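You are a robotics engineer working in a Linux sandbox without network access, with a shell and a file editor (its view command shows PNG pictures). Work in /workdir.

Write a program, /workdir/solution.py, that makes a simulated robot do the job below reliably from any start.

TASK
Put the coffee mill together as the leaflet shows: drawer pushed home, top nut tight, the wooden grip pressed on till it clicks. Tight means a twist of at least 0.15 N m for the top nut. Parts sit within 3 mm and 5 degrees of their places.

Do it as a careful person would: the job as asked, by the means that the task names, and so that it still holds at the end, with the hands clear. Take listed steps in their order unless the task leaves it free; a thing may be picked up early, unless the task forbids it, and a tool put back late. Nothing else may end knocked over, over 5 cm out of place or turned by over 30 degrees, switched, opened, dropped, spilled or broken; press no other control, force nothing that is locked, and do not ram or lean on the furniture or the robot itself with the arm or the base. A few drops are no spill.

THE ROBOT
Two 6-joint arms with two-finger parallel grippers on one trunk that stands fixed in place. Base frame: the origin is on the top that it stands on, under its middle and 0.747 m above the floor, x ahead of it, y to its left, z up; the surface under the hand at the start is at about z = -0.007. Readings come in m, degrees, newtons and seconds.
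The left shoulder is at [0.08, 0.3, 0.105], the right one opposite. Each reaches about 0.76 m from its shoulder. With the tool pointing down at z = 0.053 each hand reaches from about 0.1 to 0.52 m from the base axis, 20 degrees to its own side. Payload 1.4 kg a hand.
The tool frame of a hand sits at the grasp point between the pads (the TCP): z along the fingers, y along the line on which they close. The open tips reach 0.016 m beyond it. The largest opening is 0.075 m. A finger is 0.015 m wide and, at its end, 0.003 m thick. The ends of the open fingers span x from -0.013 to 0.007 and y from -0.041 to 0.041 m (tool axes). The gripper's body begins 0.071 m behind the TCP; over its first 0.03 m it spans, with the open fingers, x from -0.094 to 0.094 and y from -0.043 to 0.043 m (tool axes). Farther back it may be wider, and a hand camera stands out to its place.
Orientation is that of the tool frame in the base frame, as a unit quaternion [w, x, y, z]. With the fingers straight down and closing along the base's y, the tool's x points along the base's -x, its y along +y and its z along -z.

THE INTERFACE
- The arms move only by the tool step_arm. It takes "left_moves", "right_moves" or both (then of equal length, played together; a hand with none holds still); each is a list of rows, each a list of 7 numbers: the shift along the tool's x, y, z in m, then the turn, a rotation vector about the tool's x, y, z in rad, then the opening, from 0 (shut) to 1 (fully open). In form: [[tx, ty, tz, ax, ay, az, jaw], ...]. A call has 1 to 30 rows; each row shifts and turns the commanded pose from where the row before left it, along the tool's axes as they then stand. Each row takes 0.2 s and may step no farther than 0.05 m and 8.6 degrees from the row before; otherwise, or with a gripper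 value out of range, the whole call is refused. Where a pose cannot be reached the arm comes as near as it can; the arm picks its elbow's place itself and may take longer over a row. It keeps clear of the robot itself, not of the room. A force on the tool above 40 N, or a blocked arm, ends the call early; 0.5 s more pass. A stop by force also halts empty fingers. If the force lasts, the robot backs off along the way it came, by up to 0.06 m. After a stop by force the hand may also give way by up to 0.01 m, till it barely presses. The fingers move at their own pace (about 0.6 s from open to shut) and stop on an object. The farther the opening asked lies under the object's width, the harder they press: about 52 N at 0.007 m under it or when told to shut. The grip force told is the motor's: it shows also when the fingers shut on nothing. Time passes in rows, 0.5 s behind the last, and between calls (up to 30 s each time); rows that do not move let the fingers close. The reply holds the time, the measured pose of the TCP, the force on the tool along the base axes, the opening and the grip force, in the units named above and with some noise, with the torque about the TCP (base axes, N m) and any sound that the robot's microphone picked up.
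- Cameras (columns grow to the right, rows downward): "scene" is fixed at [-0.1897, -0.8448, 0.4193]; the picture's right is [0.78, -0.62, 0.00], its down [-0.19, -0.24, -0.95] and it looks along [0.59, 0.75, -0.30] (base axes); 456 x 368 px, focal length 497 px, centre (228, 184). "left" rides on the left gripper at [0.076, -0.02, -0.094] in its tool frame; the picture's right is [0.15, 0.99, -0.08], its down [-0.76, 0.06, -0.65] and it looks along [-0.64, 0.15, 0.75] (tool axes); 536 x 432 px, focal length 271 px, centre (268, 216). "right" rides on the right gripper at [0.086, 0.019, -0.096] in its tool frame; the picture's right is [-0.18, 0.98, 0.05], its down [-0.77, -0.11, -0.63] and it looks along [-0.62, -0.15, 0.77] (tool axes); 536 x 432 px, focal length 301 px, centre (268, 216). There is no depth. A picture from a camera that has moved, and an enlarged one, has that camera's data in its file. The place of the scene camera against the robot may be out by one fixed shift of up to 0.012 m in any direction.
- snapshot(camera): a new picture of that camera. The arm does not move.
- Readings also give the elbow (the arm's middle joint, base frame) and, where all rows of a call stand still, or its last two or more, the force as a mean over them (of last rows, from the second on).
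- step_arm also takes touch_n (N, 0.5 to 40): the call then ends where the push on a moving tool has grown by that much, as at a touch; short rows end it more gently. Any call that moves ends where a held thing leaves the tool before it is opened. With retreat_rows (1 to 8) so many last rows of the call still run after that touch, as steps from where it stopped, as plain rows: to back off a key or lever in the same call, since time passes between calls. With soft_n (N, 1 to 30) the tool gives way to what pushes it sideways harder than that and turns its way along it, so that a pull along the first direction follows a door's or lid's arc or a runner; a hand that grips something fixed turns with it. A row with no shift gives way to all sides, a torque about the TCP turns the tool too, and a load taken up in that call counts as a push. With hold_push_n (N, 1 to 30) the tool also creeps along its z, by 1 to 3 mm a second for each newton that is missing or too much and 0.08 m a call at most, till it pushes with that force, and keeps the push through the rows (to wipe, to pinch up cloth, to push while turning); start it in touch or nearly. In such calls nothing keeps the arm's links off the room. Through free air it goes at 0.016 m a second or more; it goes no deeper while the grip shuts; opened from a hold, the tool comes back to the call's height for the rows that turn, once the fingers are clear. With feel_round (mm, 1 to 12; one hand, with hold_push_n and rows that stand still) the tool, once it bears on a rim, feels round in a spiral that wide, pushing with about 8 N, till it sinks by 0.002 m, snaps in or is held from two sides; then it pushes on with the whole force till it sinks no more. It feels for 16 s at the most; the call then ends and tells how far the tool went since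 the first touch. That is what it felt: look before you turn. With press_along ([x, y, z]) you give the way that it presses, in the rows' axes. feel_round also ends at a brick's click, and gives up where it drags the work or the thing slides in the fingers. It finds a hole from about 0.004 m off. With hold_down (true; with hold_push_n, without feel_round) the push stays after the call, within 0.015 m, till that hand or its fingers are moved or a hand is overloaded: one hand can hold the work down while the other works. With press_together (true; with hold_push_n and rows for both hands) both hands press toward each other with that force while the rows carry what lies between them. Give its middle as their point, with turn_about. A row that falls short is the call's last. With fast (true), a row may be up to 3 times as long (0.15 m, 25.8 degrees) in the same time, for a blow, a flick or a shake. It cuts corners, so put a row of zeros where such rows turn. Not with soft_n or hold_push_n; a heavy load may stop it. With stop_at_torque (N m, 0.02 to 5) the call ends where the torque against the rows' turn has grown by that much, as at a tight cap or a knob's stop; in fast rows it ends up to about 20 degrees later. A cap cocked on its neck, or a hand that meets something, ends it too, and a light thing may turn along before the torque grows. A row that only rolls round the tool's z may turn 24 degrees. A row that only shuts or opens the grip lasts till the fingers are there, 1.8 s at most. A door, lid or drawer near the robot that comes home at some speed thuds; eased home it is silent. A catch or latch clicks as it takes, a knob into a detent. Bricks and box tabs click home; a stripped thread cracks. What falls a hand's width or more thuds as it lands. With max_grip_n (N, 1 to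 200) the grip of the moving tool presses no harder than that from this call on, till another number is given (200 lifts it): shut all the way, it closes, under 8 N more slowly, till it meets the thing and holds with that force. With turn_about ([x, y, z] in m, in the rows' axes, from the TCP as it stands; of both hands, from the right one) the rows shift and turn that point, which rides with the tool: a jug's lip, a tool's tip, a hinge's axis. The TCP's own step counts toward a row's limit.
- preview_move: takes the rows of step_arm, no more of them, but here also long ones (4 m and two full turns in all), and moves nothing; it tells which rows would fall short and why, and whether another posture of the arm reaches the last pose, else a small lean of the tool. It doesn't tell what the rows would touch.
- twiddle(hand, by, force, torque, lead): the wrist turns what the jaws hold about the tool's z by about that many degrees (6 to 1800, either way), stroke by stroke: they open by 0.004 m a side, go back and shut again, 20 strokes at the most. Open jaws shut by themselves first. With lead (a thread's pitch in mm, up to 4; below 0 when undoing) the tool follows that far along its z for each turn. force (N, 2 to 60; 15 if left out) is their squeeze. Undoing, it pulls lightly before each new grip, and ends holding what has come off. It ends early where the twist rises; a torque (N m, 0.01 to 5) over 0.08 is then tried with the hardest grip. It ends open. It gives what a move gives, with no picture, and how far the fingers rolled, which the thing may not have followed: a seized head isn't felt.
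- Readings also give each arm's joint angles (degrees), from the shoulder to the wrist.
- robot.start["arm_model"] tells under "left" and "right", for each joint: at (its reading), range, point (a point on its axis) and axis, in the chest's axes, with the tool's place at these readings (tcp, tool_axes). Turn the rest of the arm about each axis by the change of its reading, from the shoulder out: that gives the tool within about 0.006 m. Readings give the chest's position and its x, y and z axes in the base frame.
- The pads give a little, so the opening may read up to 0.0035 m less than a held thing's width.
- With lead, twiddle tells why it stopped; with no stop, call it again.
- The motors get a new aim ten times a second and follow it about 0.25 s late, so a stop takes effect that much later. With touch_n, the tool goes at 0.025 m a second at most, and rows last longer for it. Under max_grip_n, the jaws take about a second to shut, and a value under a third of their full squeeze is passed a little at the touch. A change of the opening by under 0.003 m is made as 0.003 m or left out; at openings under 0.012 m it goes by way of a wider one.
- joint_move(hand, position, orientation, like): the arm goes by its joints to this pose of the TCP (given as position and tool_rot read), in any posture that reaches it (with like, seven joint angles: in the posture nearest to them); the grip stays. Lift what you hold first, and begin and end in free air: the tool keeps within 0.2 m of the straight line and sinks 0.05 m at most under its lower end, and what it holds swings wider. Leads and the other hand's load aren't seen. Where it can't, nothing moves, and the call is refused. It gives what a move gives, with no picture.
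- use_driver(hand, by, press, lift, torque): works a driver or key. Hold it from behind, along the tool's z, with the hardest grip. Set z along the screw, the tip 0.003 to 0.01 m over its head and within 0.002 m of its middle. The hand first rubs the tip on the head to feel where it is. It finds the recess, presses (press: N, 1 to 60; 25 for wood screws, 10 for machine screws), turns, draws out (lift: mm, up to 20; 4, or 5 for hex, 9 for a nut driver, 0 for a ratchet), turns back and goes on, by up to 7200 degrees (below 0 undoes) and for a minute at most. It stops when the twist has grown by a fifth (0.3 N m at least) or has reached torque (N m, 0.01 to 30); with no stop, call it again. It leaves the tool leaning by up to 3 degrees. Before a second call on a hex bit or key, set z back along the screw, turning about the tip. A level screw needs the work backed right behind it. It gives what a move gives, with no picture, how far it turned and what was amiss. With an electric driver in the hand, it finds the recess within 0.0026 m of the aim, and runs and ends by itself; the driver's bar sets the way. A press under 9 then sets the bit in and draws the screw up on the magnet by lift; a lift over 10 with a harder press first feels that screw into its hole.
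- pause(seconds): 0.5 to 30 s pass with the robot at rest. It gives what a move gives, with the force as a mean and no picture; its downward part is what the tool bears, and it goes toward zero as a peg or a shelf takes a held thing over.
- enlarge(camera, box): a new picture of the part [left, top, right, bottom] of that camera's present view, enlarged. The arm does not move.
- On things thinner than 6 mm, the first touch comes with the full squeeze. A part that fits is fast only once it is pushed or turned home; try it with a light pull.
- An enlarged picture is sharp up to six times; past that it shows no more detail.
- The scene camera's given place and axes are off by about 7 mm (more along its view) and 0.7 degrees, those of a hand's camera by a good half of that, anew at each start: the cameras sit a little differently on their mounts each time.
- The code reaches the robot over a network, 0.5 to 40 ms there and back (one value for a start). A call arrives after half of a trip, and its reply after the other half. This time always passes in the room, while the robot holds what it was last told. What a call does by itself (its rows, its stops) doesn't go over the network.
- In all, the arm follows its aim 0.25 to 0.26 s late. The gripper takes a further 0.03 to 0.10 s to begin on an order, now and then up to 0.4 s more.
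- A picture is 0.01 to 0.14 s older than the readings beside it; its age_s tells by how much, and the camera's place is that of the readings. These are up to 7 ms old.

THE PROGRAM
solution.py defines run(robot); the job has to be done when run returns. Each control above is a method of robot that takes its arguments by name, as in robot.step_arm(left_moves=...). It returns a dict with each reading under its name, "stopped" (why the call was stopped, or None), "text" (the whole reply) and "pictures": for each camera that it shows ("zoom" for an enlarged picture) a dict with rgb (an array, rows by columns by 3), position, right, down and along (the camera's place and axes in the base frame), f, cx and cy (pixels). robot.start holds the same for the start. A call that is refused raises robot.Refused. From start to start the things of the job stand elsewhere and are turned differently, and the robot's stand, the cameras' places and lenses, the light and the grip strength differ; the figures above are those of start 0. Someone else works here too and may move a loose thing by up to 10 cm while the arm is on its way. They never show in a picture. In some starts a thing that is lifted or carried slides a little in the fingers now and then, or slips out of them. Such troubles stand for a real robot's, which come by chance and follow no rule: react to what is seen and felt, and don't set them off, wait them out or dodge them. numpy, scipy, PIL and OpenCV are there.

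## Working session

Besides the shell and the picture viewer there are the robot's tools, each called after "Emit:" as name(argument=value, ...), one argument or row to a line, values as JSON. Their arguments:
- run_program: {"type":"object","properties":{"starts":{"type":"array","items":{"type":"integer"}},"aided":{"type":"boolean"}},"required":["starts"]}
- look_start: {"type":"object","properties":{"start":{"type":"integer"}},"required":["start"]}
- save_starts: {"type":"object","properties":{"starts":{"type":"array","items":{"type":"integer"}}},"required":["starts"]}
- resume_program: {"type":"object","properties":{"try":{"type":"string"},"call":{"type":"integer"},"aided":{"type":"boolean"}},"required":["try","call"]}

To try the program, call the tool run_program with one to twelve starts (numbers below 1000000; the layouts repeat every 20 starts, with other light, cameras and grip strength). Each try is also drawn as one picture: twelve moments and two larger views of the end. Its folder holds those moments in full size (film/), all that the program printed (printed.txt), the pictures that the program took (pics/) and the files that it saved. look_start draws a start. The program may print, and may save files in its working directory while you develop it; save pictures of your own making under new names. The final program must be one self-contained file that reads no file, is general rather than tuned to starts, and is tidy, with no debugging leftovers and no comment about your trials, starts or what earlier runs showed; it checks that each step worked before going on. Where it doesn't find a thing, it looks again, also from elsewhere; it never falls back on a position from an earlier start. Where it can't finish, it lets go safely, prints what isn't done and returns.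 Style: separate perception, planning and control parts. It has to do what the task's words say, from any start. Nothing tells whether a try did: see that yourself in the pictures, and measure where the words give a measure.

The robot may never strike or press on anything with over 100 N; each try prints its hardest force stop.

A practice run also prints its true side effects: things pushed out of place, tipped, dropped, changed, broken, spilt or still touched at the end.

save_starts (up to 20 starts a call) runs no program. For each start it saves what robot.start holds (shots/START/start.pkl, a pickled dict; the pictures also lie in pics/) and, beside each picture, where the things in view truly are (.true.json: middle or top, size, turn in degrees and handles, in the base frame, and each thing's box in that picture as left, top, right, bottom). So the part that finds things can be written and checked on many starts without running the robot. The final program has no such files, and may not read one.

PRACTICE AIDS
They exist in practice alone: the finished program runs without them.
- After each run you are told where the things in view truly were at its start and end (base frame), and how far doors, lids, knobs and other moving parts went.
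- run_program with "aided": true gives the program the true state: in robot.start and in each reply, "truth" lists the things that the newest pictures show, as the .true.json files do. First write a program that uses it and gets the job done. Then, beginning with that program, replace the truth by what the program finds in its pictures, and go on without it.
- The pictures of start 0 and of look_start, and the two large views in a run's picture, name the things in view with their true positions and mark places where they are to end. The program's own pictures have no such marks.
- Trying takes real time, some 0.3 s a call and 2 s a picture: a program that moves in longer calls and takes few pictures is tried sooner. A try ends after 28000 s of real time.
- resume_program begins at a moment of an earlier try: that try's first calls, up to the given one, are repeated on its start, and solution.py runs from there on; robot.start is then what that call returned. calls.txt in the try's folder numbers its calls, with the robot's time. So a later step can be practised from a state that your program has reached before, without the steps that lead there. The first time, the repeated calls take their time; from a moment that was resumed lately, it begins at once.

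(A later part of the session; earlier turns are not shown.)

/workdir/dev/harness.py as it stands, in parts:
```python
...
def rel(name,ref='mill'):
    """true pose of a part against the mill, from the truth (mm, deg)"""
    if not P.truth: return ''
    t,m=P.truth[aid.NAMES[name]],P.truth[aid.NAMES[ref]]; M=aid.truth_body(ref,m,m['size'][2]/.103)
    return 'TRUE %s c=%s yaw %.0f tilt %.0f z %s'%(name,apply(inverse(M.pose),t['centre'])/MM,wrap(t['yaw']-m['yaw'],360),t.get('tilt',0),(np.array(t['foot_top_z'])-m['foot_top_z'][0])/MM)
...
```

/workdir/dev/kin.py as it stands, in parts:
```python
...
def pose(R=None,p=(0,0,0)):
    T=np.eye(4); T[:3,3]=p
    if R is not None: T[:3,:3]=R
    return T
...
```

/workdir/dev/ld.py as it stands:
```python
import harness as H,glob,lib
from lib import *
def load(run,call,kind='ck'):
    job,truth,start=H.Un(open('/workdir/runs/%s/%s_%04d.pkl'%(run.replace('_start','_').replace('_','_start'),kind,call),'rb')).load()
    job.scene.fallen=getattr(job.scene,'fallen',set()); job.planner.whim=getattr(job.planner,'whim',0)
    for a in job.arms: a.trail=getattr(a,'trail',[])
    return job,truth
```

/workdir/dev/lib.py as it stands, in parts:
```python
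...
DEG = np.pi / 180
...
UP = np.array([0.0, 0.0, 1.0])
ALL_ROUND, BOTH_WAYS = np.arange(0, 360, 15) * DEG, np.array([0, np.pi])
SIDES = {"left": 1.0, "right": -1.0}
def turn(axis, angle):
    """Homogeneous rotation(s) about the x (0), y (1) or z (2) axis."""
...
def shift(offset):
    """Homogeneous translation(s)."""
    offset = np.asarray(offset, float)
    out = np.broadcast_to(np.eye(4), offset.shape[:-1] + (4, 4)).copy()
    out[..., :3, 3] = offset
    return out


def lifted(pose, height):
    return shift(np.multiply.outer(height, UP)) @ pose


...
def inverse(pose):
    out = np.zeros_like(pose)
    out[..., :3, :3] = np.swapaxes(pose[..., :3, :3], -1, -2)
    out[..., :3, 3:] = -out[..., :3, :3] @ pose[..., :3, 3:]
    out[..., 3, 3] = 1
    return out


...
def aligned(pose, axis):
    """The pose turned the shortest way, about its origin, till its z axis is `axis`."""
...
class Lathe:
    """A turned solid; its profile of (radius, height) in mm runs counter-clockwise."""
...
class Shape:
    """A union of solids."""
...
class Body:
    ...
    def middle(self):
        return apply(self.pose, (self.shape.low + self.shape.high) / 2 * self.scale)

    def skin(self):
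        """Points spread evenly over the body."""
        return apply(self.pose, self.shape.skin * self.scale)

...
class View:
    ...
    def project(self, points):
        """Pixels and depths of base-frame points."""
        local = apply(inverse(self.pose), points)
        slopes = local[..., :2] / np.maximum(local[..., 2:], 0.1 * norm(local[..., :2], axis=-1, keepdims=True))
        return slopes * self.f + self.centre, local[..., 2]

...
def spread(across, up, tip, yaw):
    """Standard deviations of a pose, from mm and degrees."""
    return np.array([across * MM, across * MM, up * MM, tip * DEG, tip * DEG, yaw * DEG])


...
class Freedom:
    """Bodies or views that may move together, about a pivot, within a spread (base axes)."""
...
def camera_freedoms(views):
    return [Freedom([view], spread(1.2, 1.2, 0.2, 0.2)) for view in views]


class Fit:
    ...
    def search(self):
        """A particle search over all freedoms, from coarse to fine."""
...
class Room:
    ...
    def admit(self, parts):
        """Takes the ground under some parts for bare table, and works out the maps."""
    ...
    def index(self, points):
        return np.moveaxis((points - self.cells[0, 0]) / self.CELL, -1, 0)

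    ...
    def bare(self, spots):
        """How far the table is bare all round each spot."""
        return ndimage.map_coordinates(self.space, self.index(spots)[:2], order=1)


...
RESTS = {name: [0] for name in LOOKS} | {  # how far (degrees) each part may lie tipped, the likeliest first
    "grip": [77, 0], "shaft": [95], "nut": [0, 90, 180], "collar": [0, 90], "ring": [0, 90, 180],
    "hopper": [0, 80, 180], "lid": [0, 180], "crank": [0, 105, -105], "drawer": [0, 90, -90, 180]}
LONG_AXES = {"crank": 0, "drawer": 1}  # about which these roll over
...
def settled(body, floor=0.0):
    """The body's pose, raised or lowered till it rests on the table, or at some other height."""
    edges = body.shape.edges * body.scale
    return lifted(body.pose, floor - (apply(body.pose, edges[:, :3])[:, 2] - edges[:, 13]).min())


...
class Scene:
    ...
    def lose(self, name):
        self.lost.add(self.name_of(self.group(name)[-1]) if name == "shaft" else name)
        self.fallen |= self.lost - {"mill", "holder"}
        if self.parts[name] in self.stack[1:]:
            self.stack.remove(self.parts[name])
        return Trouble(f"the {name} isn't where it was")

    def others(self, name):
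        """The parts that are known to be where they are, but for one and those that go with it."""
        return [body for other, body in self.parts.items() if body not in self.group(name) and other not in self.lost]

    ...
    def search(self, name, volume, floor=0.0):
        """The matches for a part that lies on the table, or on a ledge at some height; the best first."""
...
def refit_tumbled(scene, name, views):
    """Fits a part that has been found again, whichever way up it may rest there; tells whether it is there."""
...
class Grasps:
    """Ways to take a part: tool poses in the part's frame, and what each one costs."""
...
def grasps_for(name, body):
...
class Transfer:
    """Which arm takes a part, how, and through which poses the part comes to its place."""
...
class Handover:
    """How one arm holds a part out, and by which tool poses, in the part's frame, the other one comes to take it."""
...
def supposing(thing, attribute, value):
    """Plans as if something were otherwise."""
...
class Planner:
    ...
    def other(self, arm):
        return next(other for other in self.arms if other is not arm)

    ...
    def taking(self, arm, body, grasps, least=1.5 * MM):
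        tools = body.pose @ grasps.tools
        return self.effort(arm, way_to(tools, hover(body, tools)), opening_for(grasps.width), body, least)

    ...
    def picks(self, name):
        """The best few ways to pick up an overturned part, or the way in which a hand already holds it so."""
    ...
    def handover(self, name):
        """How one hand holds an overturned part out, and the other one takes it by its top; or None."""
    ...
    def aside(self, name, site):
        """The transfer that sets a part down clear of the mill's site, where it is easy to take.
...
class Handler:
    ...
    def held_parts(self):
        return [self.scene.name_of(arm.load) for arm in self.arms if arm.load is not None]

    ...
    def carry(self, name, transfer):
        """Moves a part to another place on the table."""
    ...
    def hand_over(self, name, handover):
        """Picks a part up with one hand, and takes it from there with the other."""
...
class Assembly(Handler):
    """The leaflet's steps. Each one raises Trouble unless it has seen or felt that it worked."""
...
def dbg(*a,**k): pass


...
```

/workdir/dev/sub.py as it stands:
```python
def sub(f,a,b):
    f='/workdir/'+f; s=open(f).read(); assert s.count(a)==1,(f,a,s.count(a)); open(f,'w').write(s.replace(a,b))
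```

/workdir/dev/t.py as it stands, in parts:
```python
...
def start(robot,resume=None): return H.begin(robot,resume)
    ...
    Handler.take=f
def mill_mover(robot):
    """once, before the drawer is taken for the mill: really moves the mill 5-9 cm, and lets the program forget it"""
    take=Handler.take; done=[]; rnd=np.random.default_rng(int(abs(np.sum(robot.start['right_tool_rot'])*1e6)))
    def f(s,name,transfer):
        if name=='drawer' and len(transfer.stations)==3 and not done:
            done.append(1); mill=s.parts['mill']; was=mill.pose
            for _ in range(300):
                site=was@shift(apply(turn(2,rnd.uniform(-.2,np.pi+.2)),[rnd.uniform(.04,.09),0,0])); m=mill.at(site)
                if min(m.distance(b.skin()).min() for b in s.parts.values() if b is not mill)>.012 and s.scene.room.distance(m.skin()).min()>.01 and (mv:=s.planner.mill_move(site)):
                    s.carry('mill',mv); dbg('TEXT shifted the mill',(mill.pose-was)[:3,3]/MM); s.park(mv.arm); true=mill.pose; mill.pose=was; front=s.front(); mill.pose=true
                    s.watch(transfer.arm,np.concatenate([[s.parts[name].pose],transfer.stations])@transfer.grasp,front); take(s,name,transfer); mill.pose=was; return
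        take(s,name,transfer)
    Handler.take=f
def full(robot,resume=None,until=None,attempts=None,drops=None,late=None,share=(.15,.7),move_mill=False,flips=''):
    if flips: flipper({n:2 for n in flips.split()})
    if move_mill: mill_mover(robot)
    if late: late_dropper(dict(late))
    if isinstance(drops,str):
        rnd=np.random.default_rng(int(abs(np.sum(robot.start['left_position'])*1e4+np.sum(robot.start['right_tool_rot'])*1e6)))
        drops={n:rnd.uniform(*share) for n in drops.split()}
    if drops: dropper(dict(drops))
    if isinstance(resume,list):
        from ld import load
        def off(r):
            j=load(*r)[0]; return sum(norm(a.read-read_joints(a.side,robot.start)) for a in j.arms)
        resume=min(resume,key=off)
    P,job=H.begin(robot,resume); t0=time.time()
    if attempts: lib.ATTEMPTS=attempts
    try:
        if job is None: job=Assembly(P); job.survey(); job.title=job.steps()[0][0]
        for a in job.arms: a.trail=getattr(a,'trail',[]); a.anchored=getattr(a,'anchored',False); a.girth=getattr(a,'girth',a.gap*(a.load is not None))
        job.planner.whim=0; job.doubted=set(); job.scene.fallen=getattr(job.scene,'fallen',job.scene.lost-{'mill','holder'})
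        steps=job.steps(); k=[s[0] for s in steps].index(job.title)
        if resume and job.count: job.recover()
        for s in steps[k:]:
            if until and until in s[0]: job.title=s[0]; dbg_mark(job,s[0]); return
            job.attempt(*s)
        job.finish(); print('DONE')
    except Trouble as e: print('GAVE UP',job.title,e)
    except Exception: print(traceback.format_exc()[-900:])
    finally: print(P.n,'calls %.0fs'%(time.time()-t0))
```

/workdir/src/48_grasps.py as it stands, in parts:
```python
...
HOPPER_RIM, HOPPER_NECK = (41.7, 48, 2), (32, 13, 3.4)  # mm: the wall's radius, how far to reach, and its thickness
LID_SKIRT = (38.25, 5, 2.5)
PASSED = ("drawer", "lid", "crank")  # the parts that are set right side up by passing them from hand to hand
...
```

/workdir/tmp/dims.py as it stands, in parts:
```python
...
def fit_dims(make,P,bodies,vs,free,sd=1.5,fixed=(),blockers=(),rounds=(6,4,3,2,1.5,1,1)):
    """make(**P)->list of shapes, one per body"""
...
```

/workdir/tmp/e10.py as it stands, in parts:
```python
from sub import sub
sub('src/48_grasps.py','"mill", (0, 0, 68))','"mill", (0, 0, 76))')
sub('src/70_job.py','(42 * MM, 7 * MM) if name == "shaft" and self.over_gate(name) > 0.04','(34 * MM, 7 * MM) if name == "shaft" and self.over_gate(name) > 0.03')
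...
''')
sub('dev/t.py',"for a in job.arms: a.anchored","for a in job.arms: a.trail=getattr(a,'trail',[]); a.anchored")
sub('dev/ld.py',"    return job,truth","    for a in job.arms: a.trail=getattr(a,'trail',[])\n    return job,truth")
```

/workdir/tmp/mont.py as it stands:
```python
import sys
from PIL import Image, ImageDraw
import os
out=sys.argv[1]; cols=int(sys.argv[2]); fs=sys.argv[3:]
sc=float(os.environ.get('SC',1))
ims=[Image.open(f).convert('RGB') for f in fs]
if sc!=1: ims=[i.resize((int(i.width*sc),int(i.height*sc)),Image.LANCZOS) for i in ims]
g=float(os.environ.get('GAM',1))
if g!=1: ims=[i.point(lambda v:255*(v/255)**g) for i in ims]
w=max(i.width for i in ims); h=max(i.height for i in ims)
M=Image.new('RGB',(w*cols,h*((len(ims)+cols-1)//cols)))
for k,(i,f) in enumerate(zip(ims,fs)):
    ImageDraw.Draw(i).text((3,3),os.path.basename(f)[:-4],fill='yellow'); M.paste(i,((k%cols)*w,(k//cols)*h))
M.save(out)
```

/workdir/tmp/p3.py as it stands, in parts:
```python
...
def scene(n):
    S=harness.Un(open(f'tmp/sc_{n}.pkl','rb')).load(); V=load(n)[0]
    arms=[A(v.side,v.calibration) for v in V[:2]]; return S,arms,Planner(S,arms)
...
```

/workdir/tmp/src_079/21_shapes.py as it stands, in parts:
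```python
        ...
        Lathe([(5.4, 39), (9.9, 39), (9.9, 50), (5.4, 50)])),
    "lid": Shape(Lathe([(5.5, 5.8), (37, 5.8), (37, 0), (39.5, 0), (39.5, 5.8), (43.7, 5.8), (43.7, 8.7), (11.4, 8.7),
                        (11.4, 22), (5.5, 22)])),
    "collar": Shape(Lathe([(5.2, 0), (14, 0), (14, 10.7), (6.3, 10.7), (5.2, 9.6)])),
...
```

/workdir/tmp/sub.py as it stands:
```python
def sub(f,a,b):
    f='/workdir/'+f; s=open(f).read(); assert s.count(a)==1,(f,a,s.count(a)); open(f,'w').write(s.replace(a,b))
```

View /workdir/tmp/m.png

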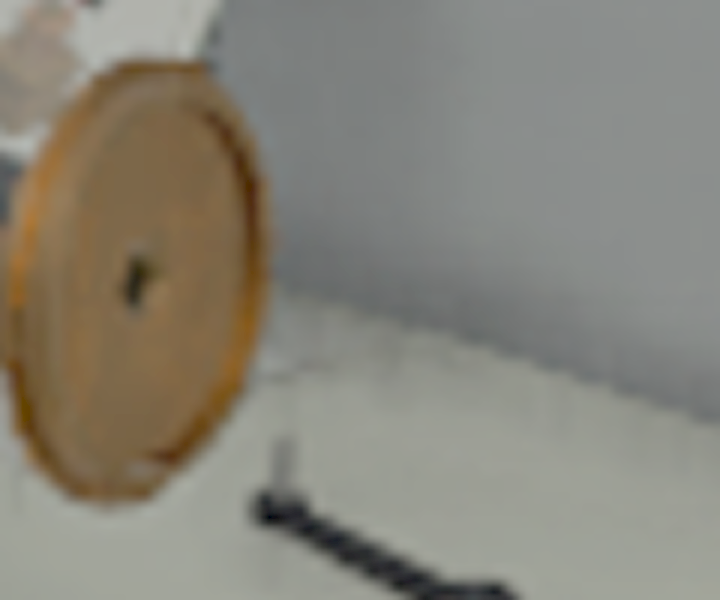

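```bash
cd /workdir && cat > tmp/e11.py <<'EOF'
from sub import sub
sub('dev/t.py','''def mill_mover(robot):''','''def reverse_plan(s,name,rnd):
    body=s.parts[name]; p=s.planner; up=body.pose; others=np.vstack([b.skin() for b in s.scene.others(name)])
    for _ in range(25):
        for _ in range(3000):
            at=np.array([[rnd.uniform(.22,.45),rnd.uniform(-.45,.45),0]])
            if min(cdist(at[:,:2],others[:,:2]).min(),s.scene.room.bare(at)[0])>.075 and (_>1500 or norm(at[0]-body.middle())<.15): break
        m=body.at(turn(2,rnd.uniform(0,6.3))@turn(LONG_AXES.get(name,1),rnd.choice(RESTS[name][1:])*DEG))
        down=shift((at[0]-m.middle())*[1,1,0])@settled(m)
        with supposing(body,'pose',down): h=p.handover(name)
        if not h: continue
        a=p.other(h.give.arm); g=h.way[-1]; pose=h.give.stations[-1]; best=[]
        for yaw in ALL_ROUND if name=='lid' else [0]:
            with supposing(body,'pose',up@turn(2,yaw)): best.append((p.taking(a,body,Grasps(g[None],np.zeros(1),h.width))[0],yaw))
        if min(best)[0]<3:
            body.pose=up@turn(2,min(best)[1])
            return Handover(Transfer(a,g,h.width,pose@h.way@inverse(g),0),inverse(pose)@h.give.stations@h.give.grasp,h.give.width,0),replace(h.give,stations=lifted(down,np.array([.03,0])))
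def layer(names,seed):
    """lays a part down overturned, once, and lets the program lose it"""
    plan=Assembly.plan_fitting; rnd=np.random.default_rng(seed)
    def f(s,name):
        if name in names and not s.held_parts():
            names.remove(name); body=s.parts[name]; r=reverse_plan(s,name,rnd); dbg('TEXT laying',name,bool(r))
            if r:
                s.hand_over(name,r[0])
                with contextlib.suppress(Trouble): s.carry(name,r[1])
                dbg('TEXT laid',rel(name)); body.pose=shift(body.middle()*[1,1,0]); raise s.scene.lose(name)
        return plan(s,name)
    Assembly.plan_fitting=f
def mill_mover(robot):''')
sub('dev/t.py','''flips=''):
''','''flips='',lay=''):
    if lay: layer(lay.split(),int(abs(np.sum(robot.start['right_tool_rot'])*1e6)))
''')
EOF
./py tmp/e11.py; ./st "lay='lid crank',until='nut'"
cat > tmp/h3.py <<'EOF'
from ld import *
import t,time
lib.dbg=lambda *a,**k:None
for r,c,n in [('060_139',367,'lid'),('060_139',473,'crank'),('060_141',510,'crank')]:
    job,_=load(r,c); t0=time.time(); print(n,bool(t.reverse_plan(job,n,np.random.default_rng(0))),time.time()-t0)
EOF
./py tmp/h3.py
```

```text
lid False 63.2369167804718
crank True 3.9143710136413574
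crank False 82.35188055038452
```

```bash
cd /workdir && cat > tmp/e12.py <<'EOF'
from sub import sub
sub('dev/t.py','''    for _ in range(25):
        for _ in range(3000):
            at=np.array([[rnd.uniform(.22,.45),rnd.uniform(-.45,.45),0]])
            if min(cdist(at[:,:2],others[:,:2]).min(),s.scene.room.bare(at)[0])>.075 and (_>1500 or norm(at[0]-body.middle())<.15): break
''','''    G=grasps_for(name,body); A=min(s.arms,key=lambda a:p.taking(a,body,G).min()); G=replace(G,costs=G.costs+p.taking(A,body,G)*(name!='lid' or 0) if name!='lid' else G.costs); picks=p.picks
    for _ in range(12):
        for _ in range(3000):
            at=np.array([[rnd.uniform(.2,.45),rnd.uniform(-.12,.45)*-SIDES[A.side],0]])
            if min(cdist(at[:,:2],others[:,:2]).min(),s.scene.room.bare(at)[0])>.1-_*1.5e-5: break
''')
sub('dev/t.py','''        with supposing(body,'pose',down): h=p.handover(name)
''','''        with supposing(body,'pose',down),supposing(lib,'grasps_for',lambda *a:G),supposing(Planner,'picks',lambda _,n:[k for k in picks(n) if k.arm is not A]): h=p.handover(name)
''')
EOF
./py tmp/e12.py; ./py tmp/h3.py
```

```text
lid True 2.692188262939453
crank True 2.2213661670684814
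crank True 23.608707189559937
```

Emit:
run_program(
  starts=[193,194,195,196],
  aided=true,
)

```text
start 193: the program ran to its end; ended at 1823 s after 1088 calls; force stops 0; side effects: none; picture: runs/081_start193/film.png
truly, at the start (base frame, m): mill body middle [0.425, -0.062, 0.042], turned 22.0 degrees; mill drawer middle [0.187, 0.066, 0.008], turned -143.0 degrees; burr shaft middle [0.396, -0.202, 0.066], turned 97.0 degrees; ring burr middle [0.26, -0.251, 0.001], turned 138.0 degrees; copper hopper middle [0.386, 0.25, 0.021], turned -112.0 degrees; hopper lid middle [0.423, 0.128, 0.002], turned -89.0 degrees; thrust collar middle [0.468, -0.23, -0.004], turned -72.0 degrees; crank middle [0.509, -0.321, 0.005], turned -75.0 degrees; top nut middle [0.331, -0.14, 0.0], turned 98.0 degrees; crank grip middle [0.373, -0.287, 0.003], turned -26.0 degrees; tube cap middle [0.431, 0.322, -0.001], turned -46.0 degrees; tube cap middle [0.368, 0.334, -0.001], turned -55.0 degrees; burr holder middle [0.396, -0.202, 0.003], turned -93.0 degrees; tube cap middle [0.501, 0.369, -0.001], turned -82.0 degrees; tube cap middle [0.267, 0.305, -0.001], turned -135.0 degrees; tube cap middle [0.443, 0.438, -0.001], turned -81.0 degrees
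truly, at the end (base frame, m): 
To put the lid on: the lid isn't where it was.
To put the lid on: can't find the lid.
To put the lid on: can't find the lid.
To put the lid on: can't find the lid.
To put the lid on: can't find the lid.
To put the lid on: can't find the lid.
To put the lid on: neither arm can get at it.
To put the lid on: neither arm can get at it.
To put the lid on: neither arm can get at it.
GAVE UP put the lid on it didn't work in 9 attempts
1088 calls 1754s

start 194: the program ran to its end; ended at 2491 s after 1445 calls; force stops 0; side effects: none; picture: runs/081_start194/film.png
truly, at the start (base frame, m): mill body middle [0.363, 0.01, 0.047], turned 169.0 degrees; mill drawer middle [0.484, 0.148, 0.014], turned -36.0 degrees; burr shaft middle [0.44, -0.214, 0.072], turned -36.0 degrees; ring burr middle [0.364, -0.12, 0.007], turned 111.0 degrees; copper hopper middle [0.643, 0.245, 0.027], turned 121.0 degrees; hopper lid middle [0.3, 0.183, 0.007], turned -39.0 degrees; thrust collar middle [0.436, -0.13, 0.002], turned -178.0 degrees; crank middle [0.251, -0.182, 0.01], turned 93.0 degrees; top nut middle [0.258, 0.003, 0.005], turned 70.0 degrees; crank grip middle [0.339, -0.304, 0.008], turned -110.0 degrees; tube cap middle [0.425, 0.349, 0.005], turned -112.0 degrees; burr holder middle [0.44, -0.214, 0.009], turned -85.0 degrees; tube cap middle [0.495, 0.331, 0.005], turned -55.0 degrees; tube cap middle [0.299, 0.393, 0.005], turned -121.0 degrees; tube cap middle [0.411, 0.453, 0.005], turned -97.0 degrees; tube cap middle [0.569, 0.352, 0.005], turned -64.0 degrees
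truly, at the end (base frame, m): 
To put the drawer in: the drawer isn't where it was.
To put the lid on: the lid isn't where it was.
To put the lid on: can't find the lid.
To put the lid on: can't find the lid.
To put the lid on: can't find the lid.
To put the lid on: can't find the lid.
To put the lid on: can't find the lid.
To put the lid on: can't find the lid.
To put the lid on: can't find the lid.
To put the lid on: can't find the lid.
GAVE UP put the lid on it didn't work in 9 attempts
1445 calls 2282s

start 195: the program ran to its end; ended at 2389 s after 1387 calls; force stops 0; side effects: none; picture: runs/081_start195/film.png
truly, at the start (base frame, m): mill body middle [0.333, -0.074, 0.046], turned -100.0 degrees; mill drawer middle [0.116, -0.084, 0.011], turned -57.0 degrees; burr shaft middle [0.284, -0.215, 0.07], turned 90.0 degrees; ring burr middle [0.417, -0.314, 0.004], turned 89.0 degrees; copper hopper middle [0.406, 0.192, 0.024], turned 138.0 degrees; hopper lid middle [0.319, 0.104, 0.005], turned -96.0 degrees; thrust collar middle [0.197, 0.001, -0.001], turned -55.0 degrees; crank middle [0.173, -0.273, 0.007], turned 21.0 degrees; top nut middle [0.375, -0.177, 0.003], turned -96.0 degrees; crank grip middle [0.256, -0.315, 0.006], turned 19.0 degrees; tube cap middle [0.342, 0.332, 0.002], turned -74.0 degrees; tube cap middle [0.382, 0.385, 0.002], turned -84.0 degrees; tube cap middle [0.482, 0.34, 0.002], turned -68.0 degrees; burr holder middle [0.284, -0.215, 0.006], turned -109.0 degrees; tube cap middle [0.436, 0.44, 0.002], turned -112.0 degrees; tube cap middle [0.339, 0.437, 0.002], turned -109.0 degrees
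truly, at the end (base frame, m): mill body middle [0.326, 0.001, 0.046], turned -164.0 degrees; mill drawer middle [0.323, 0.015, 0.023], turned -164.0 degrees; burr shaft middle [0.326, 0.002, 0.124], turned 156.0 degrees; ring burr middle [0.327, 0.002, 0.095], turned 15.0 degrees; copper hopper middle [0.327, 0.002, 0.115], turned 122.0 degrees; hopper lid middle [0.209, 0.119, 0.005], turned 52.0 degrees; top nut middle [0.375, -0.177, 0.003], turned -96.0 degrees; crank grip middle [0.254, -0.308, 0.006], turned 83.0 degrees; tube cap middle [0.223, 0.325, 0.002], turned -132.0 degrees; tube cap middle [0.342, 0.332, 0.002], turned -74.0 degrees; tube cap middle [0.231, 0.429, 0.002], turned -119.0 degrees; tube cap middle [0.382, 0.385, 0.002], turned -84.0 degrees; tube cap middle [0.339, 0.437, 0.002], turned -109.0 degrees; burr holder middle [0.286, -0.215, 0.006], turned -108.0 degrees; tube cap middle [0.482, 0.34, 0.002], turned -68.0 degrees; tube cap middle [0.436, 0.44, 0.002], turned -112.0 degrees
To put the drawer in: an arm was stopped in row 8 (left hand): the held thing left the tool; the commanded pose is now the measured one.
To put the lid on: the lid isn't where it was.
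To put the lid on: can't find the lid.
To put the lid on: can't find the lid.
To put the lid on: can't find the lid.
To put the lid on: can't find the lid.
To put the lid on: can't find the lid.
To put the lid on: can't find the lid.
To put the lid on: can't find the lid.
To put the lid on: can't find the lid.
GAVE UP put the lid on it didn't work in 9 attempts
1387 calls 2259s

start 196: the program ran to its end; ended at 2269 s after 1276 calls; force stops 0; side effects: none; picture: runs/081_start196/film.png
truly, at the start (base frame, m): mill body middle [0.365, 0.199, 0.047], turned 83.0 degrees; mill drawer middle [0.188, 0.179, 0.013], turned 0.0 degrees; burr shaft middle [0.406, 0.034, 0.072], turned -75.0 degrees; ring burr middle [0.328, 0.019, 0.006], turned -151.0 degrees; copper hopper middle [0.211, 0.361, 0.026], turned -69.0 degrees; hopper lid middle [0.369, 0.324, 0.007], turned -161.0 degrees; thrust collar middle [0.382, -0.123, 0.001], turned -64.0 degrees; crank middle [0.351, -0.225, 0.009], turned 172.0 degrees; top nut middle [0.204, 0.082, 0.005], turned -16.0 degrees; scrap tray middle [0.451, -0.458, 0.014], turned -125.0 degrees; tube cap middle [0.389, 0.495, 0.004], turned -80.0 degrees; tube cap middle [0.308, 0.493, 0.004], turned -102.0 degrees; burr holder middle [0.406, 0.034, 0.008], turned -80.0 degrees; leaflet middle [0.575, 0.068, 0.119], turned -86.0 degrees; tube cap middle [0.208, 0.493, 0.004], turned -96.0 degrees; tube cap middle [0.414, 0.605, 0.004], turned -134.0 degrees
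truly, at the end (base frame, m): 
To put the lid on: the lid isn't where it was.
To put the lid on: can't find the lid.
To put the lid on: can't find the lid.
To put the lid on: can't find the lid.
To put the lid on: can't find the lid.
To put the lid on: can't find the lid.
To put the lid on: can't find the lid.
To put the lid on: can't find the lid.
To put the lid on: the lid isn't where it was.
GAVE UP put the lid on it didn't work in 9 attempts
1276 calls 2143s
```

```bash
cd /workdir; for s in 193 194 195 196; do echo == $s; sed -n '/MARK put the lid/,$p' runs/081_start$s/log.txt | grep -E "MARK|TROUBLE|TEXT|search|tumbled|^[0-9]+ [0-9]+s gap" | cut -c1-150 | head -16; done
```

```text
== 193
325 368s MARK put the lid on
325 368s TEXT laying lid True
325 368s TEXT handover left 0 [292.2 -63.6 376.4]
338 389s gap 21.00 22.70
359 418s gap 3.00 2.49
376 444s TEXT laid TRUE lid c=[ 106.2 -163.1   11.5] yaw 23 tilt 180 z [ 0. 22.]
376 444s TROUBLE the lid isn't where it was
376 444s MARK put the lid on
394 493s search lid [  52.6  210.9 -175.9   10.5  179. ]
398 504s tumbled lid 178.96 None 0.62
398 504s tumbled lid 0.00 None 0.00
398 504s tumbled lid 180.00 None 0.00
490 649s search lid [  56.8  210.6 -175.1   10.1  178.8]
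494 671s tumbled lid 178.79 None 1.11
494 671s tumbled lid 0.00 None 0.00
494 671s tumbled lid 180.00 None 0.00
== 194
414 507s MARK put the lid on
414 507s TEXT laying lid True
414 507s TEXT handover left 0 [256.9  41.6 392.3]
430 525s gap 21.60 22.60
446 552s gap 3.10 2.48
463 576s TEXT laid TRUE lid c=[345.3 114.9  11. ] yaw -78 tilt 179 z [ 0. 23.]
463 576s TROUBLE the lid isn't where it was
463 576s MARK put the lid on
482 624s search lid [  53.7  210.7 -338.5    9.2  179.4] [  44.   100.4 -409.2   33.8   41.2]
487 640s tumbled lid 179.37 None 1.83
487 640s tumbled lid 0.00 None 0.00
487 640s tumbled lid 180.00 None 0.00
493 659s tumbled lid 41.19 None 0.19
493 659s tumbled lid 0.00 None 0.00
493 659s tumbled lid 180.00 None 0.00
586 808s search lid [  64.5  210.  -337.6    9.7  179.2]
== 195
406 509s MARK put the lid on
406 509s TEXT laying lid True
406 509s TEXT handover left 0 [280.2  62.  364. ]
421 528s gap 21.60 23.06
437 553s gap 3.00 2.53
454 574s TEXT laid TRUE lid c=[  79.9 -144.7   11. ] yaw -144 tilt 180 z [ 0. 23.]
454 574s TROUBLE the lid isn't where it was
454 574s MARK put the lid on
473 629s search lid [ 50.2 210.5 115.2  10.1 179.4]
477 642s tumbled lid 179.41 None 1.18
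477 642s tumbled lid 0.00 None 0.00
477 642s tumbled lid 180.00 None 0.00
561 780s search lid [ 53.9 209.2 114.7  16.3   1.7]
565 799s tumbled lid 1.71 None 3.97
565 799s tumbled lid 0.00 None 0.00
565 799s tumbled lid 180.00 None 0.00
== 196
372 466s MARK put the lid on
372 466s TEXT laying lid True
372 466s TEXT handover left 0 [280.4 -37.4 389. ]
386 486s gap 21.30 22.98
401 510s gap 1.70 2.52
418 531s TEXT laid TRUE lid c=[ -13.4 -153.8   12. ] yaw 63 tilt 179 z [ 0. 24.]
418 531s TROUBLE the lid isn't where it was
418 531s MARK put the lid on
436 580s search lid [ 55.4 304.7 103.2  10.  178.8]
440 592s tumbled lid 178.78 None 1.34
440 592s tumbled lid 0.00 None 0.00
440 592s tumbled lid 180.00 None 0.00
518 725s search lid [ 52.8 304.9 103.1  10.3 179.3]
522 743s tumbled lid 179.33 None 0.90
522 743s tumbled lid 0.00 None 0.00
522 743s tumbled lid 180.00 None 0.00
```

```bash
cd /workdir && grep -h -B1 "tumbled lid 17" runs/081_start19*/log.txt | grep fit | cut -c1-60 | head -12; SC=0.9 python3 tmp/mont.py tmp/m.png 1 $(ls runs/081_start193/f0398*lid.jpg | head -1) $(ls runs/081_start195/f04[45]*lid.jpg | tail -1)
```

```text
398 504s fit f0398_58_lid lid 0.50 | [ 0.2  0.1 -0.9  0.8 -0
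494 671s fit f0494_61_lid lid 0.50 | [ 0.2 -0.5  0.4  0.8 -0
516 732s fit f0516_64_lid lid 0.52 | [-0.2 -0.6 -1.   1.3 -1
612 901s fit f0612_67_lid lid 0.51 | [-0.1 -0.3 -0.3  0.6  0
634 964s fit f0634_70_lid lid 0.50 | [-0.7 -0.2 -0.3  1.9 -1
730 1130s fit f0730_73_lid lid 0.53 | [-0.2 -0.8 -0.5  1.6 -
752 1188s fit f0752_76_lid lid 0.49 | [-0.1  0.6 -0.4  1.  -
871 1417s fit f0871_82_lid lid 0.48 | [ 0.2 -0.5 -0.7  0.1 -
967 1584s fit f0967_85_lid lid 0.49 | [ 0.4 -0.7  0.   0.5 -
990 1654s fit f0990_88_lid lid 0.51 | [-0.4 -1.  -0.6  0.3 -
487 640s fit f0487_83_lid lid 0.50 | [-0.8 -0.6  0.2 -1.7 -1
590 829s fit f0590_89_lid lid 0.52 | [ 0.7 -2.  -1.6  0.8 -2
```

View /workdir/tmp/m.png

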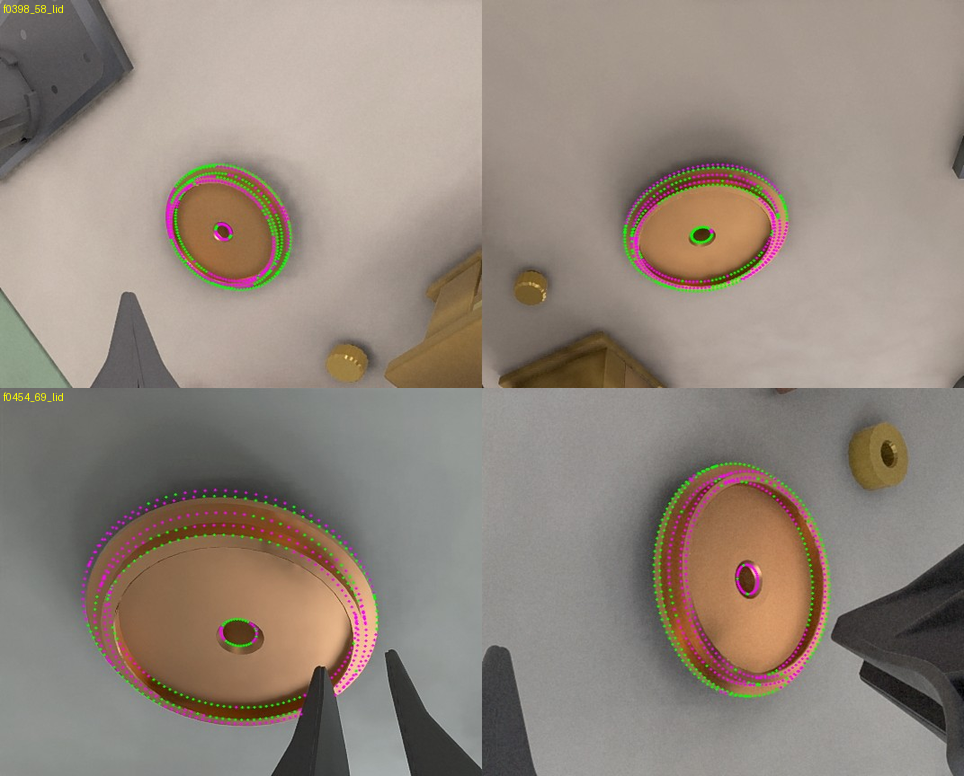

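```bash
cd /workdir && cat tmp/dims.py | head -40; sed -n 1,60p src/20_solids.py | grep -n "class Lathe" -A32; ls runs/081_start195/pics | grep -E "^45[2-5]"; ls runs/081_start19*/vol* | head -8; python3 -c "
import cv2,glob,numpy as np
f=sorted(glob.glob('runs/081_start195/pics/45[34]_*.png'))+sorted(glob.glob('runs/081_start196/pics/41[78]_*.png'))
I=[cv2.imread(x) for x in f[:4]]
cv2.imwrite('tmp/m.png',((np.vstack([np.hstack(I[:2]),np.hstack(I[2:])])/255)**.7*255).astype(np.uint8))"
```

```text
from logs import *
import draw
sys.path.insert(0,'tmp'); from ortho import start6; from f import NAMES,truth_body
def fit_dims(make,P,bodies,vs,free,sd=1.5,fixed=(),blockers=(),rounds=(6,4,3,2,1.5,1,1)):
    """make(**P)->list of shapes, one per body"""
    P=dict(P); P0=dict(P); keys=[k for k in P if k not in fixed]
    def setp():
        for b,s in zip(bodies,make(**P)): b.shape=s
    setp()
    F=Fit(bodies,vs,free,blockers); F.measure(None); F.move(F.search())
    for tol in rounds:
        F.measure(3*tol); cols=[]
        for k in keys:
            for eps in (1e-4,-1e-4,None):
                if eps is None: cols.append(np.zeros(len(F.slopes))); break
                S=dict(zip(bodies,make(**{**P,k:P[k]+eps})))
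                if all(S[b].edges.shape==b.shape.edges.shape and abs(S[b].edges[:,:3]-b.shape.edges[:,:3]).max()<1e-5 for b in bodies):
                    c=[]
                    for b,v,l in F.outlines:
                        d=(S[b].edges-b.shape.edges)[l.rows]/eps*sd*b.scale
                        out=unit(l.points-apply(b.pose,b.shape.edges[l.rows,:3]*b.scale))
                        c.append(((d[:,:3]@b.pose[:3,:3].T+d[:,13:]*out)*l.slopes).sum(1))
                    cols.append(np.concatenate(c)); break
        n=len(F.state); sl=F.slopes; st=F.state
        F.slopes=np.c_[sl,np.array(cols).T]; F.state=np.r_[st,[(P[k]-P0[k])/sd for k in keys]]
        step=F.settle((tol,tol)); sig=np.sqrt(np.diag(F.variance))[n:]*sd; F.slopes=sl; F.state=st; F.move(step[:n])
        for k,d in zip(keys,step[n:]): P[k]+=d*sd
        setp()
    F.measure(4); F.settle((1,)); F.last=None
    print('  support %.2f'%F.support(),' '.join('%s=%.1f%s'%(k,P[k],'?' if s>.4 else '') for k,s in zip(keys,sig)))
    return F,P
M={}
M['mill']=(lambda bx,by,bh,tx,ty,t0,t1,wx,wy,ox,oz,ri,ro,sz,ci,co,sl,rr:[Shape(Block((-bx,bx),(-by,by),(0,bh),rr),Block((-tx,tx),(-ty,ty),(t0,t1),rr),Block((-wx,-ox),(-wy,wy),(bh,t0)),Block((ox,wx),(-wy,wy),(bh,t0)),Block((-ox,ox),(-wy,-44),(oz,t0)),Block((-ox,ox),(44,wy),(bh,t0)),Lathe([(ri,t1),(ro,t1),(ro,sz-co),(ro-co,sz),(ri+ci,sz),(ri,sz-ci)],slot=sl))],
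  dict(bx=63,by=62,bh=8.1,tx=61,ty=60,t0=78,t1=91,wx=55,wy=54,ox=29.5,oz=45,ri=21.1,ro=29.3,sz=103,ci=1.5,co=1.5,sl=4.5,rr=2),('bx','by','sz','sl'))
M['drawer']=(lambda fx,fy,fz,wo,wi,L,wz,bz,bt,kz,kr,k1,k2:[Shape(Block((-fx,fx),(0,fy),(0,fz)),Block((-wo,-wi),(fy,L),(0,wz)),Block((wi,wo),(fy,L),(0,wz)),Block((-wi,wi),(L-bt,L),(0,bz)),Block((-wi,wi),(fy,L-bt),(0,4)),Lathe([(0,0),(3,0),(3,5),(kr,k1),(kr,k2),(4.5,114-L),(0,114-L)],(0,0,kz),np.pi/2))],
  dict(fx=28.5,fy=7,fz=35,wo=28,wi=23,L=99,wz=34,bz=33.5,bt=5,kz=17.5,kr=7.5,k1=8,k2=12),())
M['shaft']=(lambda c0,cr,c1,c2,c2r,r,h0,af,h1,tr,t1,tt:[Shape(Lathe([(0,0),(3,0),(3,c0),(cr,c0),(cr,c1),(c2r,c2),(r,c2),(r,h0),(0,h0)]),Convex(hexagon(af,(h0,h1))+hexagon(5.5,(h1+2.5,))),Lathe([(0,h1+2.5),(tr,h1+2.5),(tr,t1),(tt,140),(0,140)]))],
  dict(c0=19.5,cr=13.2,c1=22,c2=45,c2r=5.8,r=4.5,h0=118,af=7.5,h1=127,tr=2.6,t1=138.2,tt=1.7),())
M['ring']=(lambda r,h,ri,l,w,l0,l1,rb,zb:[Shape(Lathe([(15,0),(r,0),(r,h),(ri,h),(rb,zb)]),Block((20,l),(-w,w),(l0,l1)),Block((-l,-20),(-w,w),(l0,l1)))],dict(r=20.5,h=21,ri=17.4,l=27.5,w=2.9,l0=3,l1=11,rb=14,zb=4),('h',))
M['hopper']=(lambda a,ai,z1,r2,r3,R,Ri,H,hr,hi,hz,nr,nz:[Shape(Lathe([(ai,0),(a,0),(a,z1),(r2,33),(r3,46),(R,H),(Ri,H),(r3-2,46),(r2-2,34),(nr,nz),(ai,nz-2)]),Lathe([(hi,hz-12),(hr,hz-12),(hr,hz),(hi,hz)]))],dict(a=33,ai=30.5,z1=24,r2=38,r3=41.5,R=43,Ri=41,H=61,hr=9.6,hi=5.6,hz=55,nr=26,nz=22),('H',))
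59:class Lathe:
60-    """A turned solid; its profile of (radius, height) in mm runs counter-clockwise."""
452_right.json
452_right.png
455_zoom.json
455_zoom.png
runs/081_start193/vol_0394.pkl
runs/081_start193/vol_0398.pkl
runs/081_start193/vol_0490.pkl
runs/081_start193/vol_0494.pkl
runs/081_start193/vol_0512.pkl
runs/081_start193/vol_0516.pkl
runs/081_start193/vol_0608.pkl
runs/081_start193/vol_0612.pklTraceback (most recent call last):
  File "<string>", line 5, in <module>
    cv2.imwrite('tmp/m.png',((np.vstack([np.hstack(I[:2]),np.hstack(I[2:])])/255)**.7*255).astype(np.uint8))
                                         ~~~~~~~~~^^^^^^^
    return _nx.concatenate(arrs, 1, dtype=dtype, casting=casting)
           ~~~~~~~~~~~~~~~^^^^^^^^^^^^^^^^^^^^^^^^^^^^^^^^^^^^^^^
ValueError: need at least one array to concatenate
```

View /workdir/tmp/m.png

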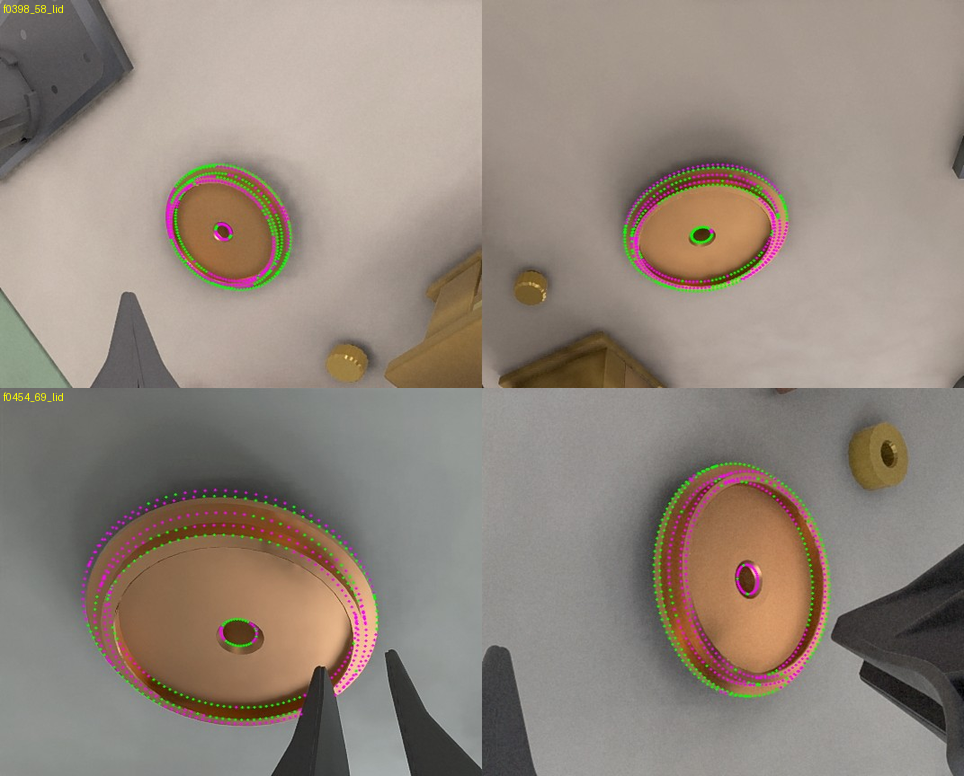

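```bash
cd /workdir && cat > tmp/h4.py <<'EOF'
from ld import *
import draw,re
lib.dbg=lib.dbg_fit=lambda *a,**k:None
src=open('tmp/dims.py').read(); exec(src[src.index('def fit_dims'):src.index('M={}')])
make=lambda h,hz,zi,ri,r0,ro,zc,zf,R,zt:[Shape(Lathe([(5.5,hz),(h,zi),(ri,zi),(ri,0),(r0,0),(ro,zc),(ro,zf),(R,zf),(R,zt),(11.4,zt),(11.4,22),(5.5,22)]))]
P=dict(h=7.8,hz=8.5,zi=5.8,ri=35.5,r0=37.5,ro=39.5,zc=3,zf=5.8,R=43.7,zt=8.7); ims=[]
for r,c in [('081_193',398),('081_193',494),('081_194',487),('081_194',590),('081_195',477),('081_196',440),('081_196',522)]:
    job,_=load(r,c,'vol'); b=job.parts['lid']; vs=job.volume
    b.pose=settled(b.at(aligned(b.pose,-UP)))
    F,Q=fit_dims(make,P,[b],vs,[Freedom([b],spread(2.5,1,.5,0),b.middle())]+camera_freedoms(vs[1:]),fixed=('R','zt'),sd=1,rounds=(3,2,1.5,1,1))
    if len(ims)<4 and c in(398,477):
        for v in vs:
            px=v.project(b.middle()[None])[0][0]; s=5
            im=cv2.resize(cv2.getRectSubPix(np.ascontiguousarray(v.rgb).astype(np.uint8),(200,180),tuple(px.astype(float))),None,fx=3,fy=3,interpolation=cv2.INTER_CUBIC); ims.append(im)
cv2.imwrite('tmp/m.png',((np.vstack([np.hstack(ims[:2]),np.hstack(ims[2:])])[...,::-1]/255)**.7*255).astype(np.uint8))
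EOF
./py tmp/h4.py
```

```text
Traceback (most recent call last):
  File "/workdir/tmp/h4.py", line 10, in <module>
    F,Q=fit_dims(make,P,[b],vs,[Freedom([b],spread(2.5,1,.5,0),b.middle())]+camera_freedoms(vs[1:]),fixed=('R','zt'),sd=1,rounds=(3,2,1.5,1,1))
        ~~~~~~~~^^^^^^^^^^^^^^^^^^^^^^^^^^^^^^^^^^^^^^^^^^^^^^^^^^^^^^^^^^^^^^^^^^^^^^^^^^^^^^^^^^^^^^^^^^^^^^^^^^^^^^^^^^^^^^^^^^^^^^^^^^^^^^^
  File "<string>", line 23, in fit_dims
AttributeError: 'Fit' object has no attribute 'variance'
```

View /workdir/tmp/m.png

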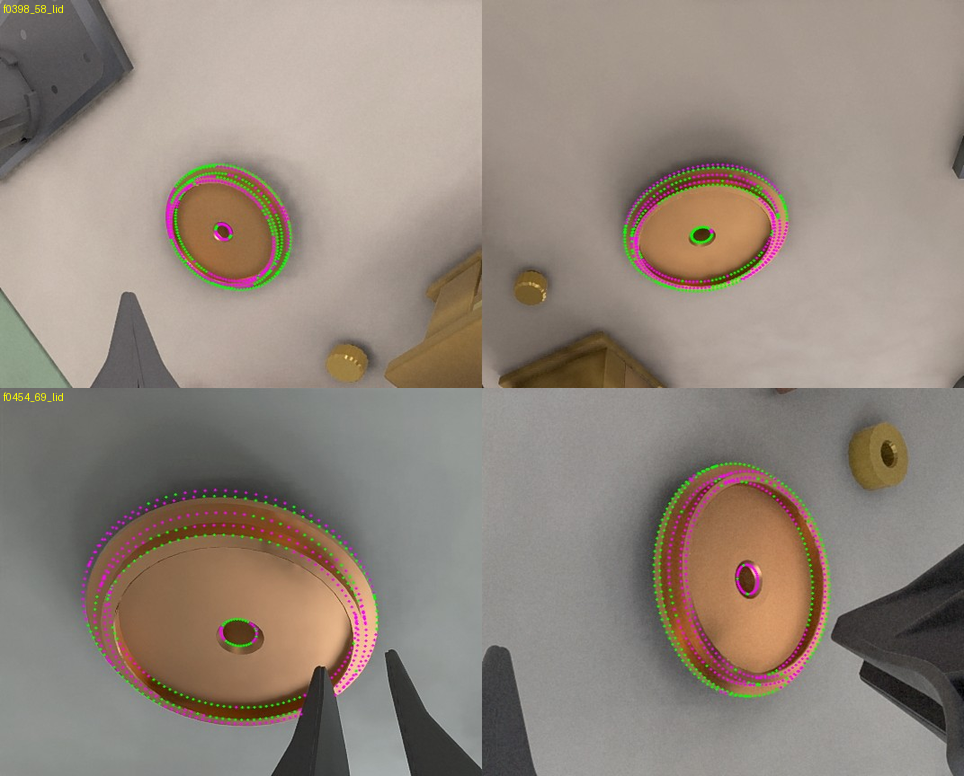

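```bash
cd /workdir && sed -i "s/^src=open('tmp\/dims.py').read();/src=open('tmp\/dims.py').read().replace('np.sqrt(np.diag(F.variance))[n:]*sd','np.zeros(len(keys))');/" tmp/h4.py && ./py tmp/h4.py
```

```text
  support 0.84 h=7.3 hz=8.1 zi=5.4 ri=35.3 r0=38.9 ro=39.0 zc=3.0 zf=5.4
  support 0.85 h=7.3 hz=7.7 zi=5.4 ri=35.3 r0=38.9 ro=39.0 zc=3.0 zf=5.4
  support 0.87 h=7.3 hz=8.6 zi=5.5 ri=35.3 r0=38.9 ro=38.9 zc=3.0 zf=5.3
  support 0.84 h=7.5 hz=8.8 zi=5.5 ri=35.3 r0=38.8 ro=39.0 zc=3.0 zf=5.5
  support 0.82 h=7.4 hz=8.3 zi=5.4 ri=35.3 r0=38.9 ro=39.0 zc=3.0 zf=5.4
  support 0.86 h=7.5 hz=8.3 zi=5.5 ri=35.3 r0=38.9 ro=38.8 zc=3.0 zf=5.8
  support 0.88 h=7.4 hz=8.6 zi=5.5 ri=35.3 r0=38.8 ro=38.8 zc=3.0 zf=5.8
```

```bash
cd /workdir && cat > tmp/e13.py <<'EOF'
from sub import sub
sub('src/21_shapes.py','''[(5.5, 5.8), (37, 5.8), (37, 0), (39.5, 0), (39.5, 5.8), (43.7, 5.8), (43.7, 8.7), (11.4, 8.7),
                        (11.4, 22), (5.5, 22)]''','''[(5.5, 8.3), (7.4, 5.5), (35.3, 5.5), (35.3, 0), (38.9, 0), (38.9, 5.7), (43.7, 5.7),
                        (43.7, 8.7), (11.4, 8.7), (11.4, 22), (5.5, 22)]''')
sub('src/48_grasps.py','LID_SKIRT = (38.25, 5, 2.5)','LID_SKIRT = (37.1, 4.8, 3.6)')
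EOF
./py tmp/e13.py; python3 build.py
cat > tmp/h5.py <<'EOF'
from ld import *
import time
lib.dbg_fit=lambda *a,**k:None
lib.dbg=lambda *a,level=1,**k:print('  ',*a) if a[0] in('search','tumbled') else None
for r,c in [('081_193',394),('081_194',482),('081_195',473),('081_196',436)]:
    job,_=load(r,c,'vol'); f=job.scene.search('lid',job.volume)
    c2=min(int(x[-8:-4]) for x in glob.glob('runs/%s/vol*'%r.replace('_','_start')) if int(x[-8:-4])>c)
    job,_=load(r,c2,'vol'); job.parts['lid'].pose=f[0].pose; print(refit_tumbled(job.scene,'lid',job.volume))
    job.scene.room.admit([job.parts['lid']])
    h=job.planner.handover('lid'); print(len(job.planner.picks('lid')),h and h.cost, getattr(job.planner.aside('lid',job.parts['mill'].pose),'cost',None))
EOF
./py tmp/h5.py
```

```text
   search lid [  67.6  210.9 -175.7   11.6  179.8]
   tumbled lid 179.94206185297938 0.8409640530615609 0.17466444426202446
   tumbled lid 0.0 None 0.0
   tumbled lid 179.94935630620827 0.8463034679240031 0.14502008780949843
True
10 1.5383541357090667 14.966939804818653
   search lid [  65.8  210.2 -338.7   10.9  179.7] [  46.2  100.2 -409.    34.    41.3]
   tumbled lid 179.88558228726384 0.8739470290245452 0.6826985040449783
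   tumbled lid 0.0 None 0.0
   tumbled lid 179.87555837229087 0.8699148503133669 0.6556219123240482
True
5 1.5666850117147795 15.333113883560532
   search lid [ 55.9 210.3 115.2  11.1 179.4]
   tumbled lid 179.8535918882881 0.8193413440473349 0.020643865757338092
   tumbled lid 0.0 None 0.0
   tumbled lid 179.89427225239254 0.8051224047361039 0.012202886633290444
True
10 1.5067562915327581 14.812926810749563
   search lid [ 63.4 304.4 103.2  11.2 179.7]
   tumbled lid 179.81229944809442 0.8592665091453123 0.3978756107250354
   tumbled lid 0.0 None 0.0
   tumbled lid 179.77650675942675 0.8657161037496546 0.3899093133388279
True
8 1.5141513781666547 14.088091018419581
```

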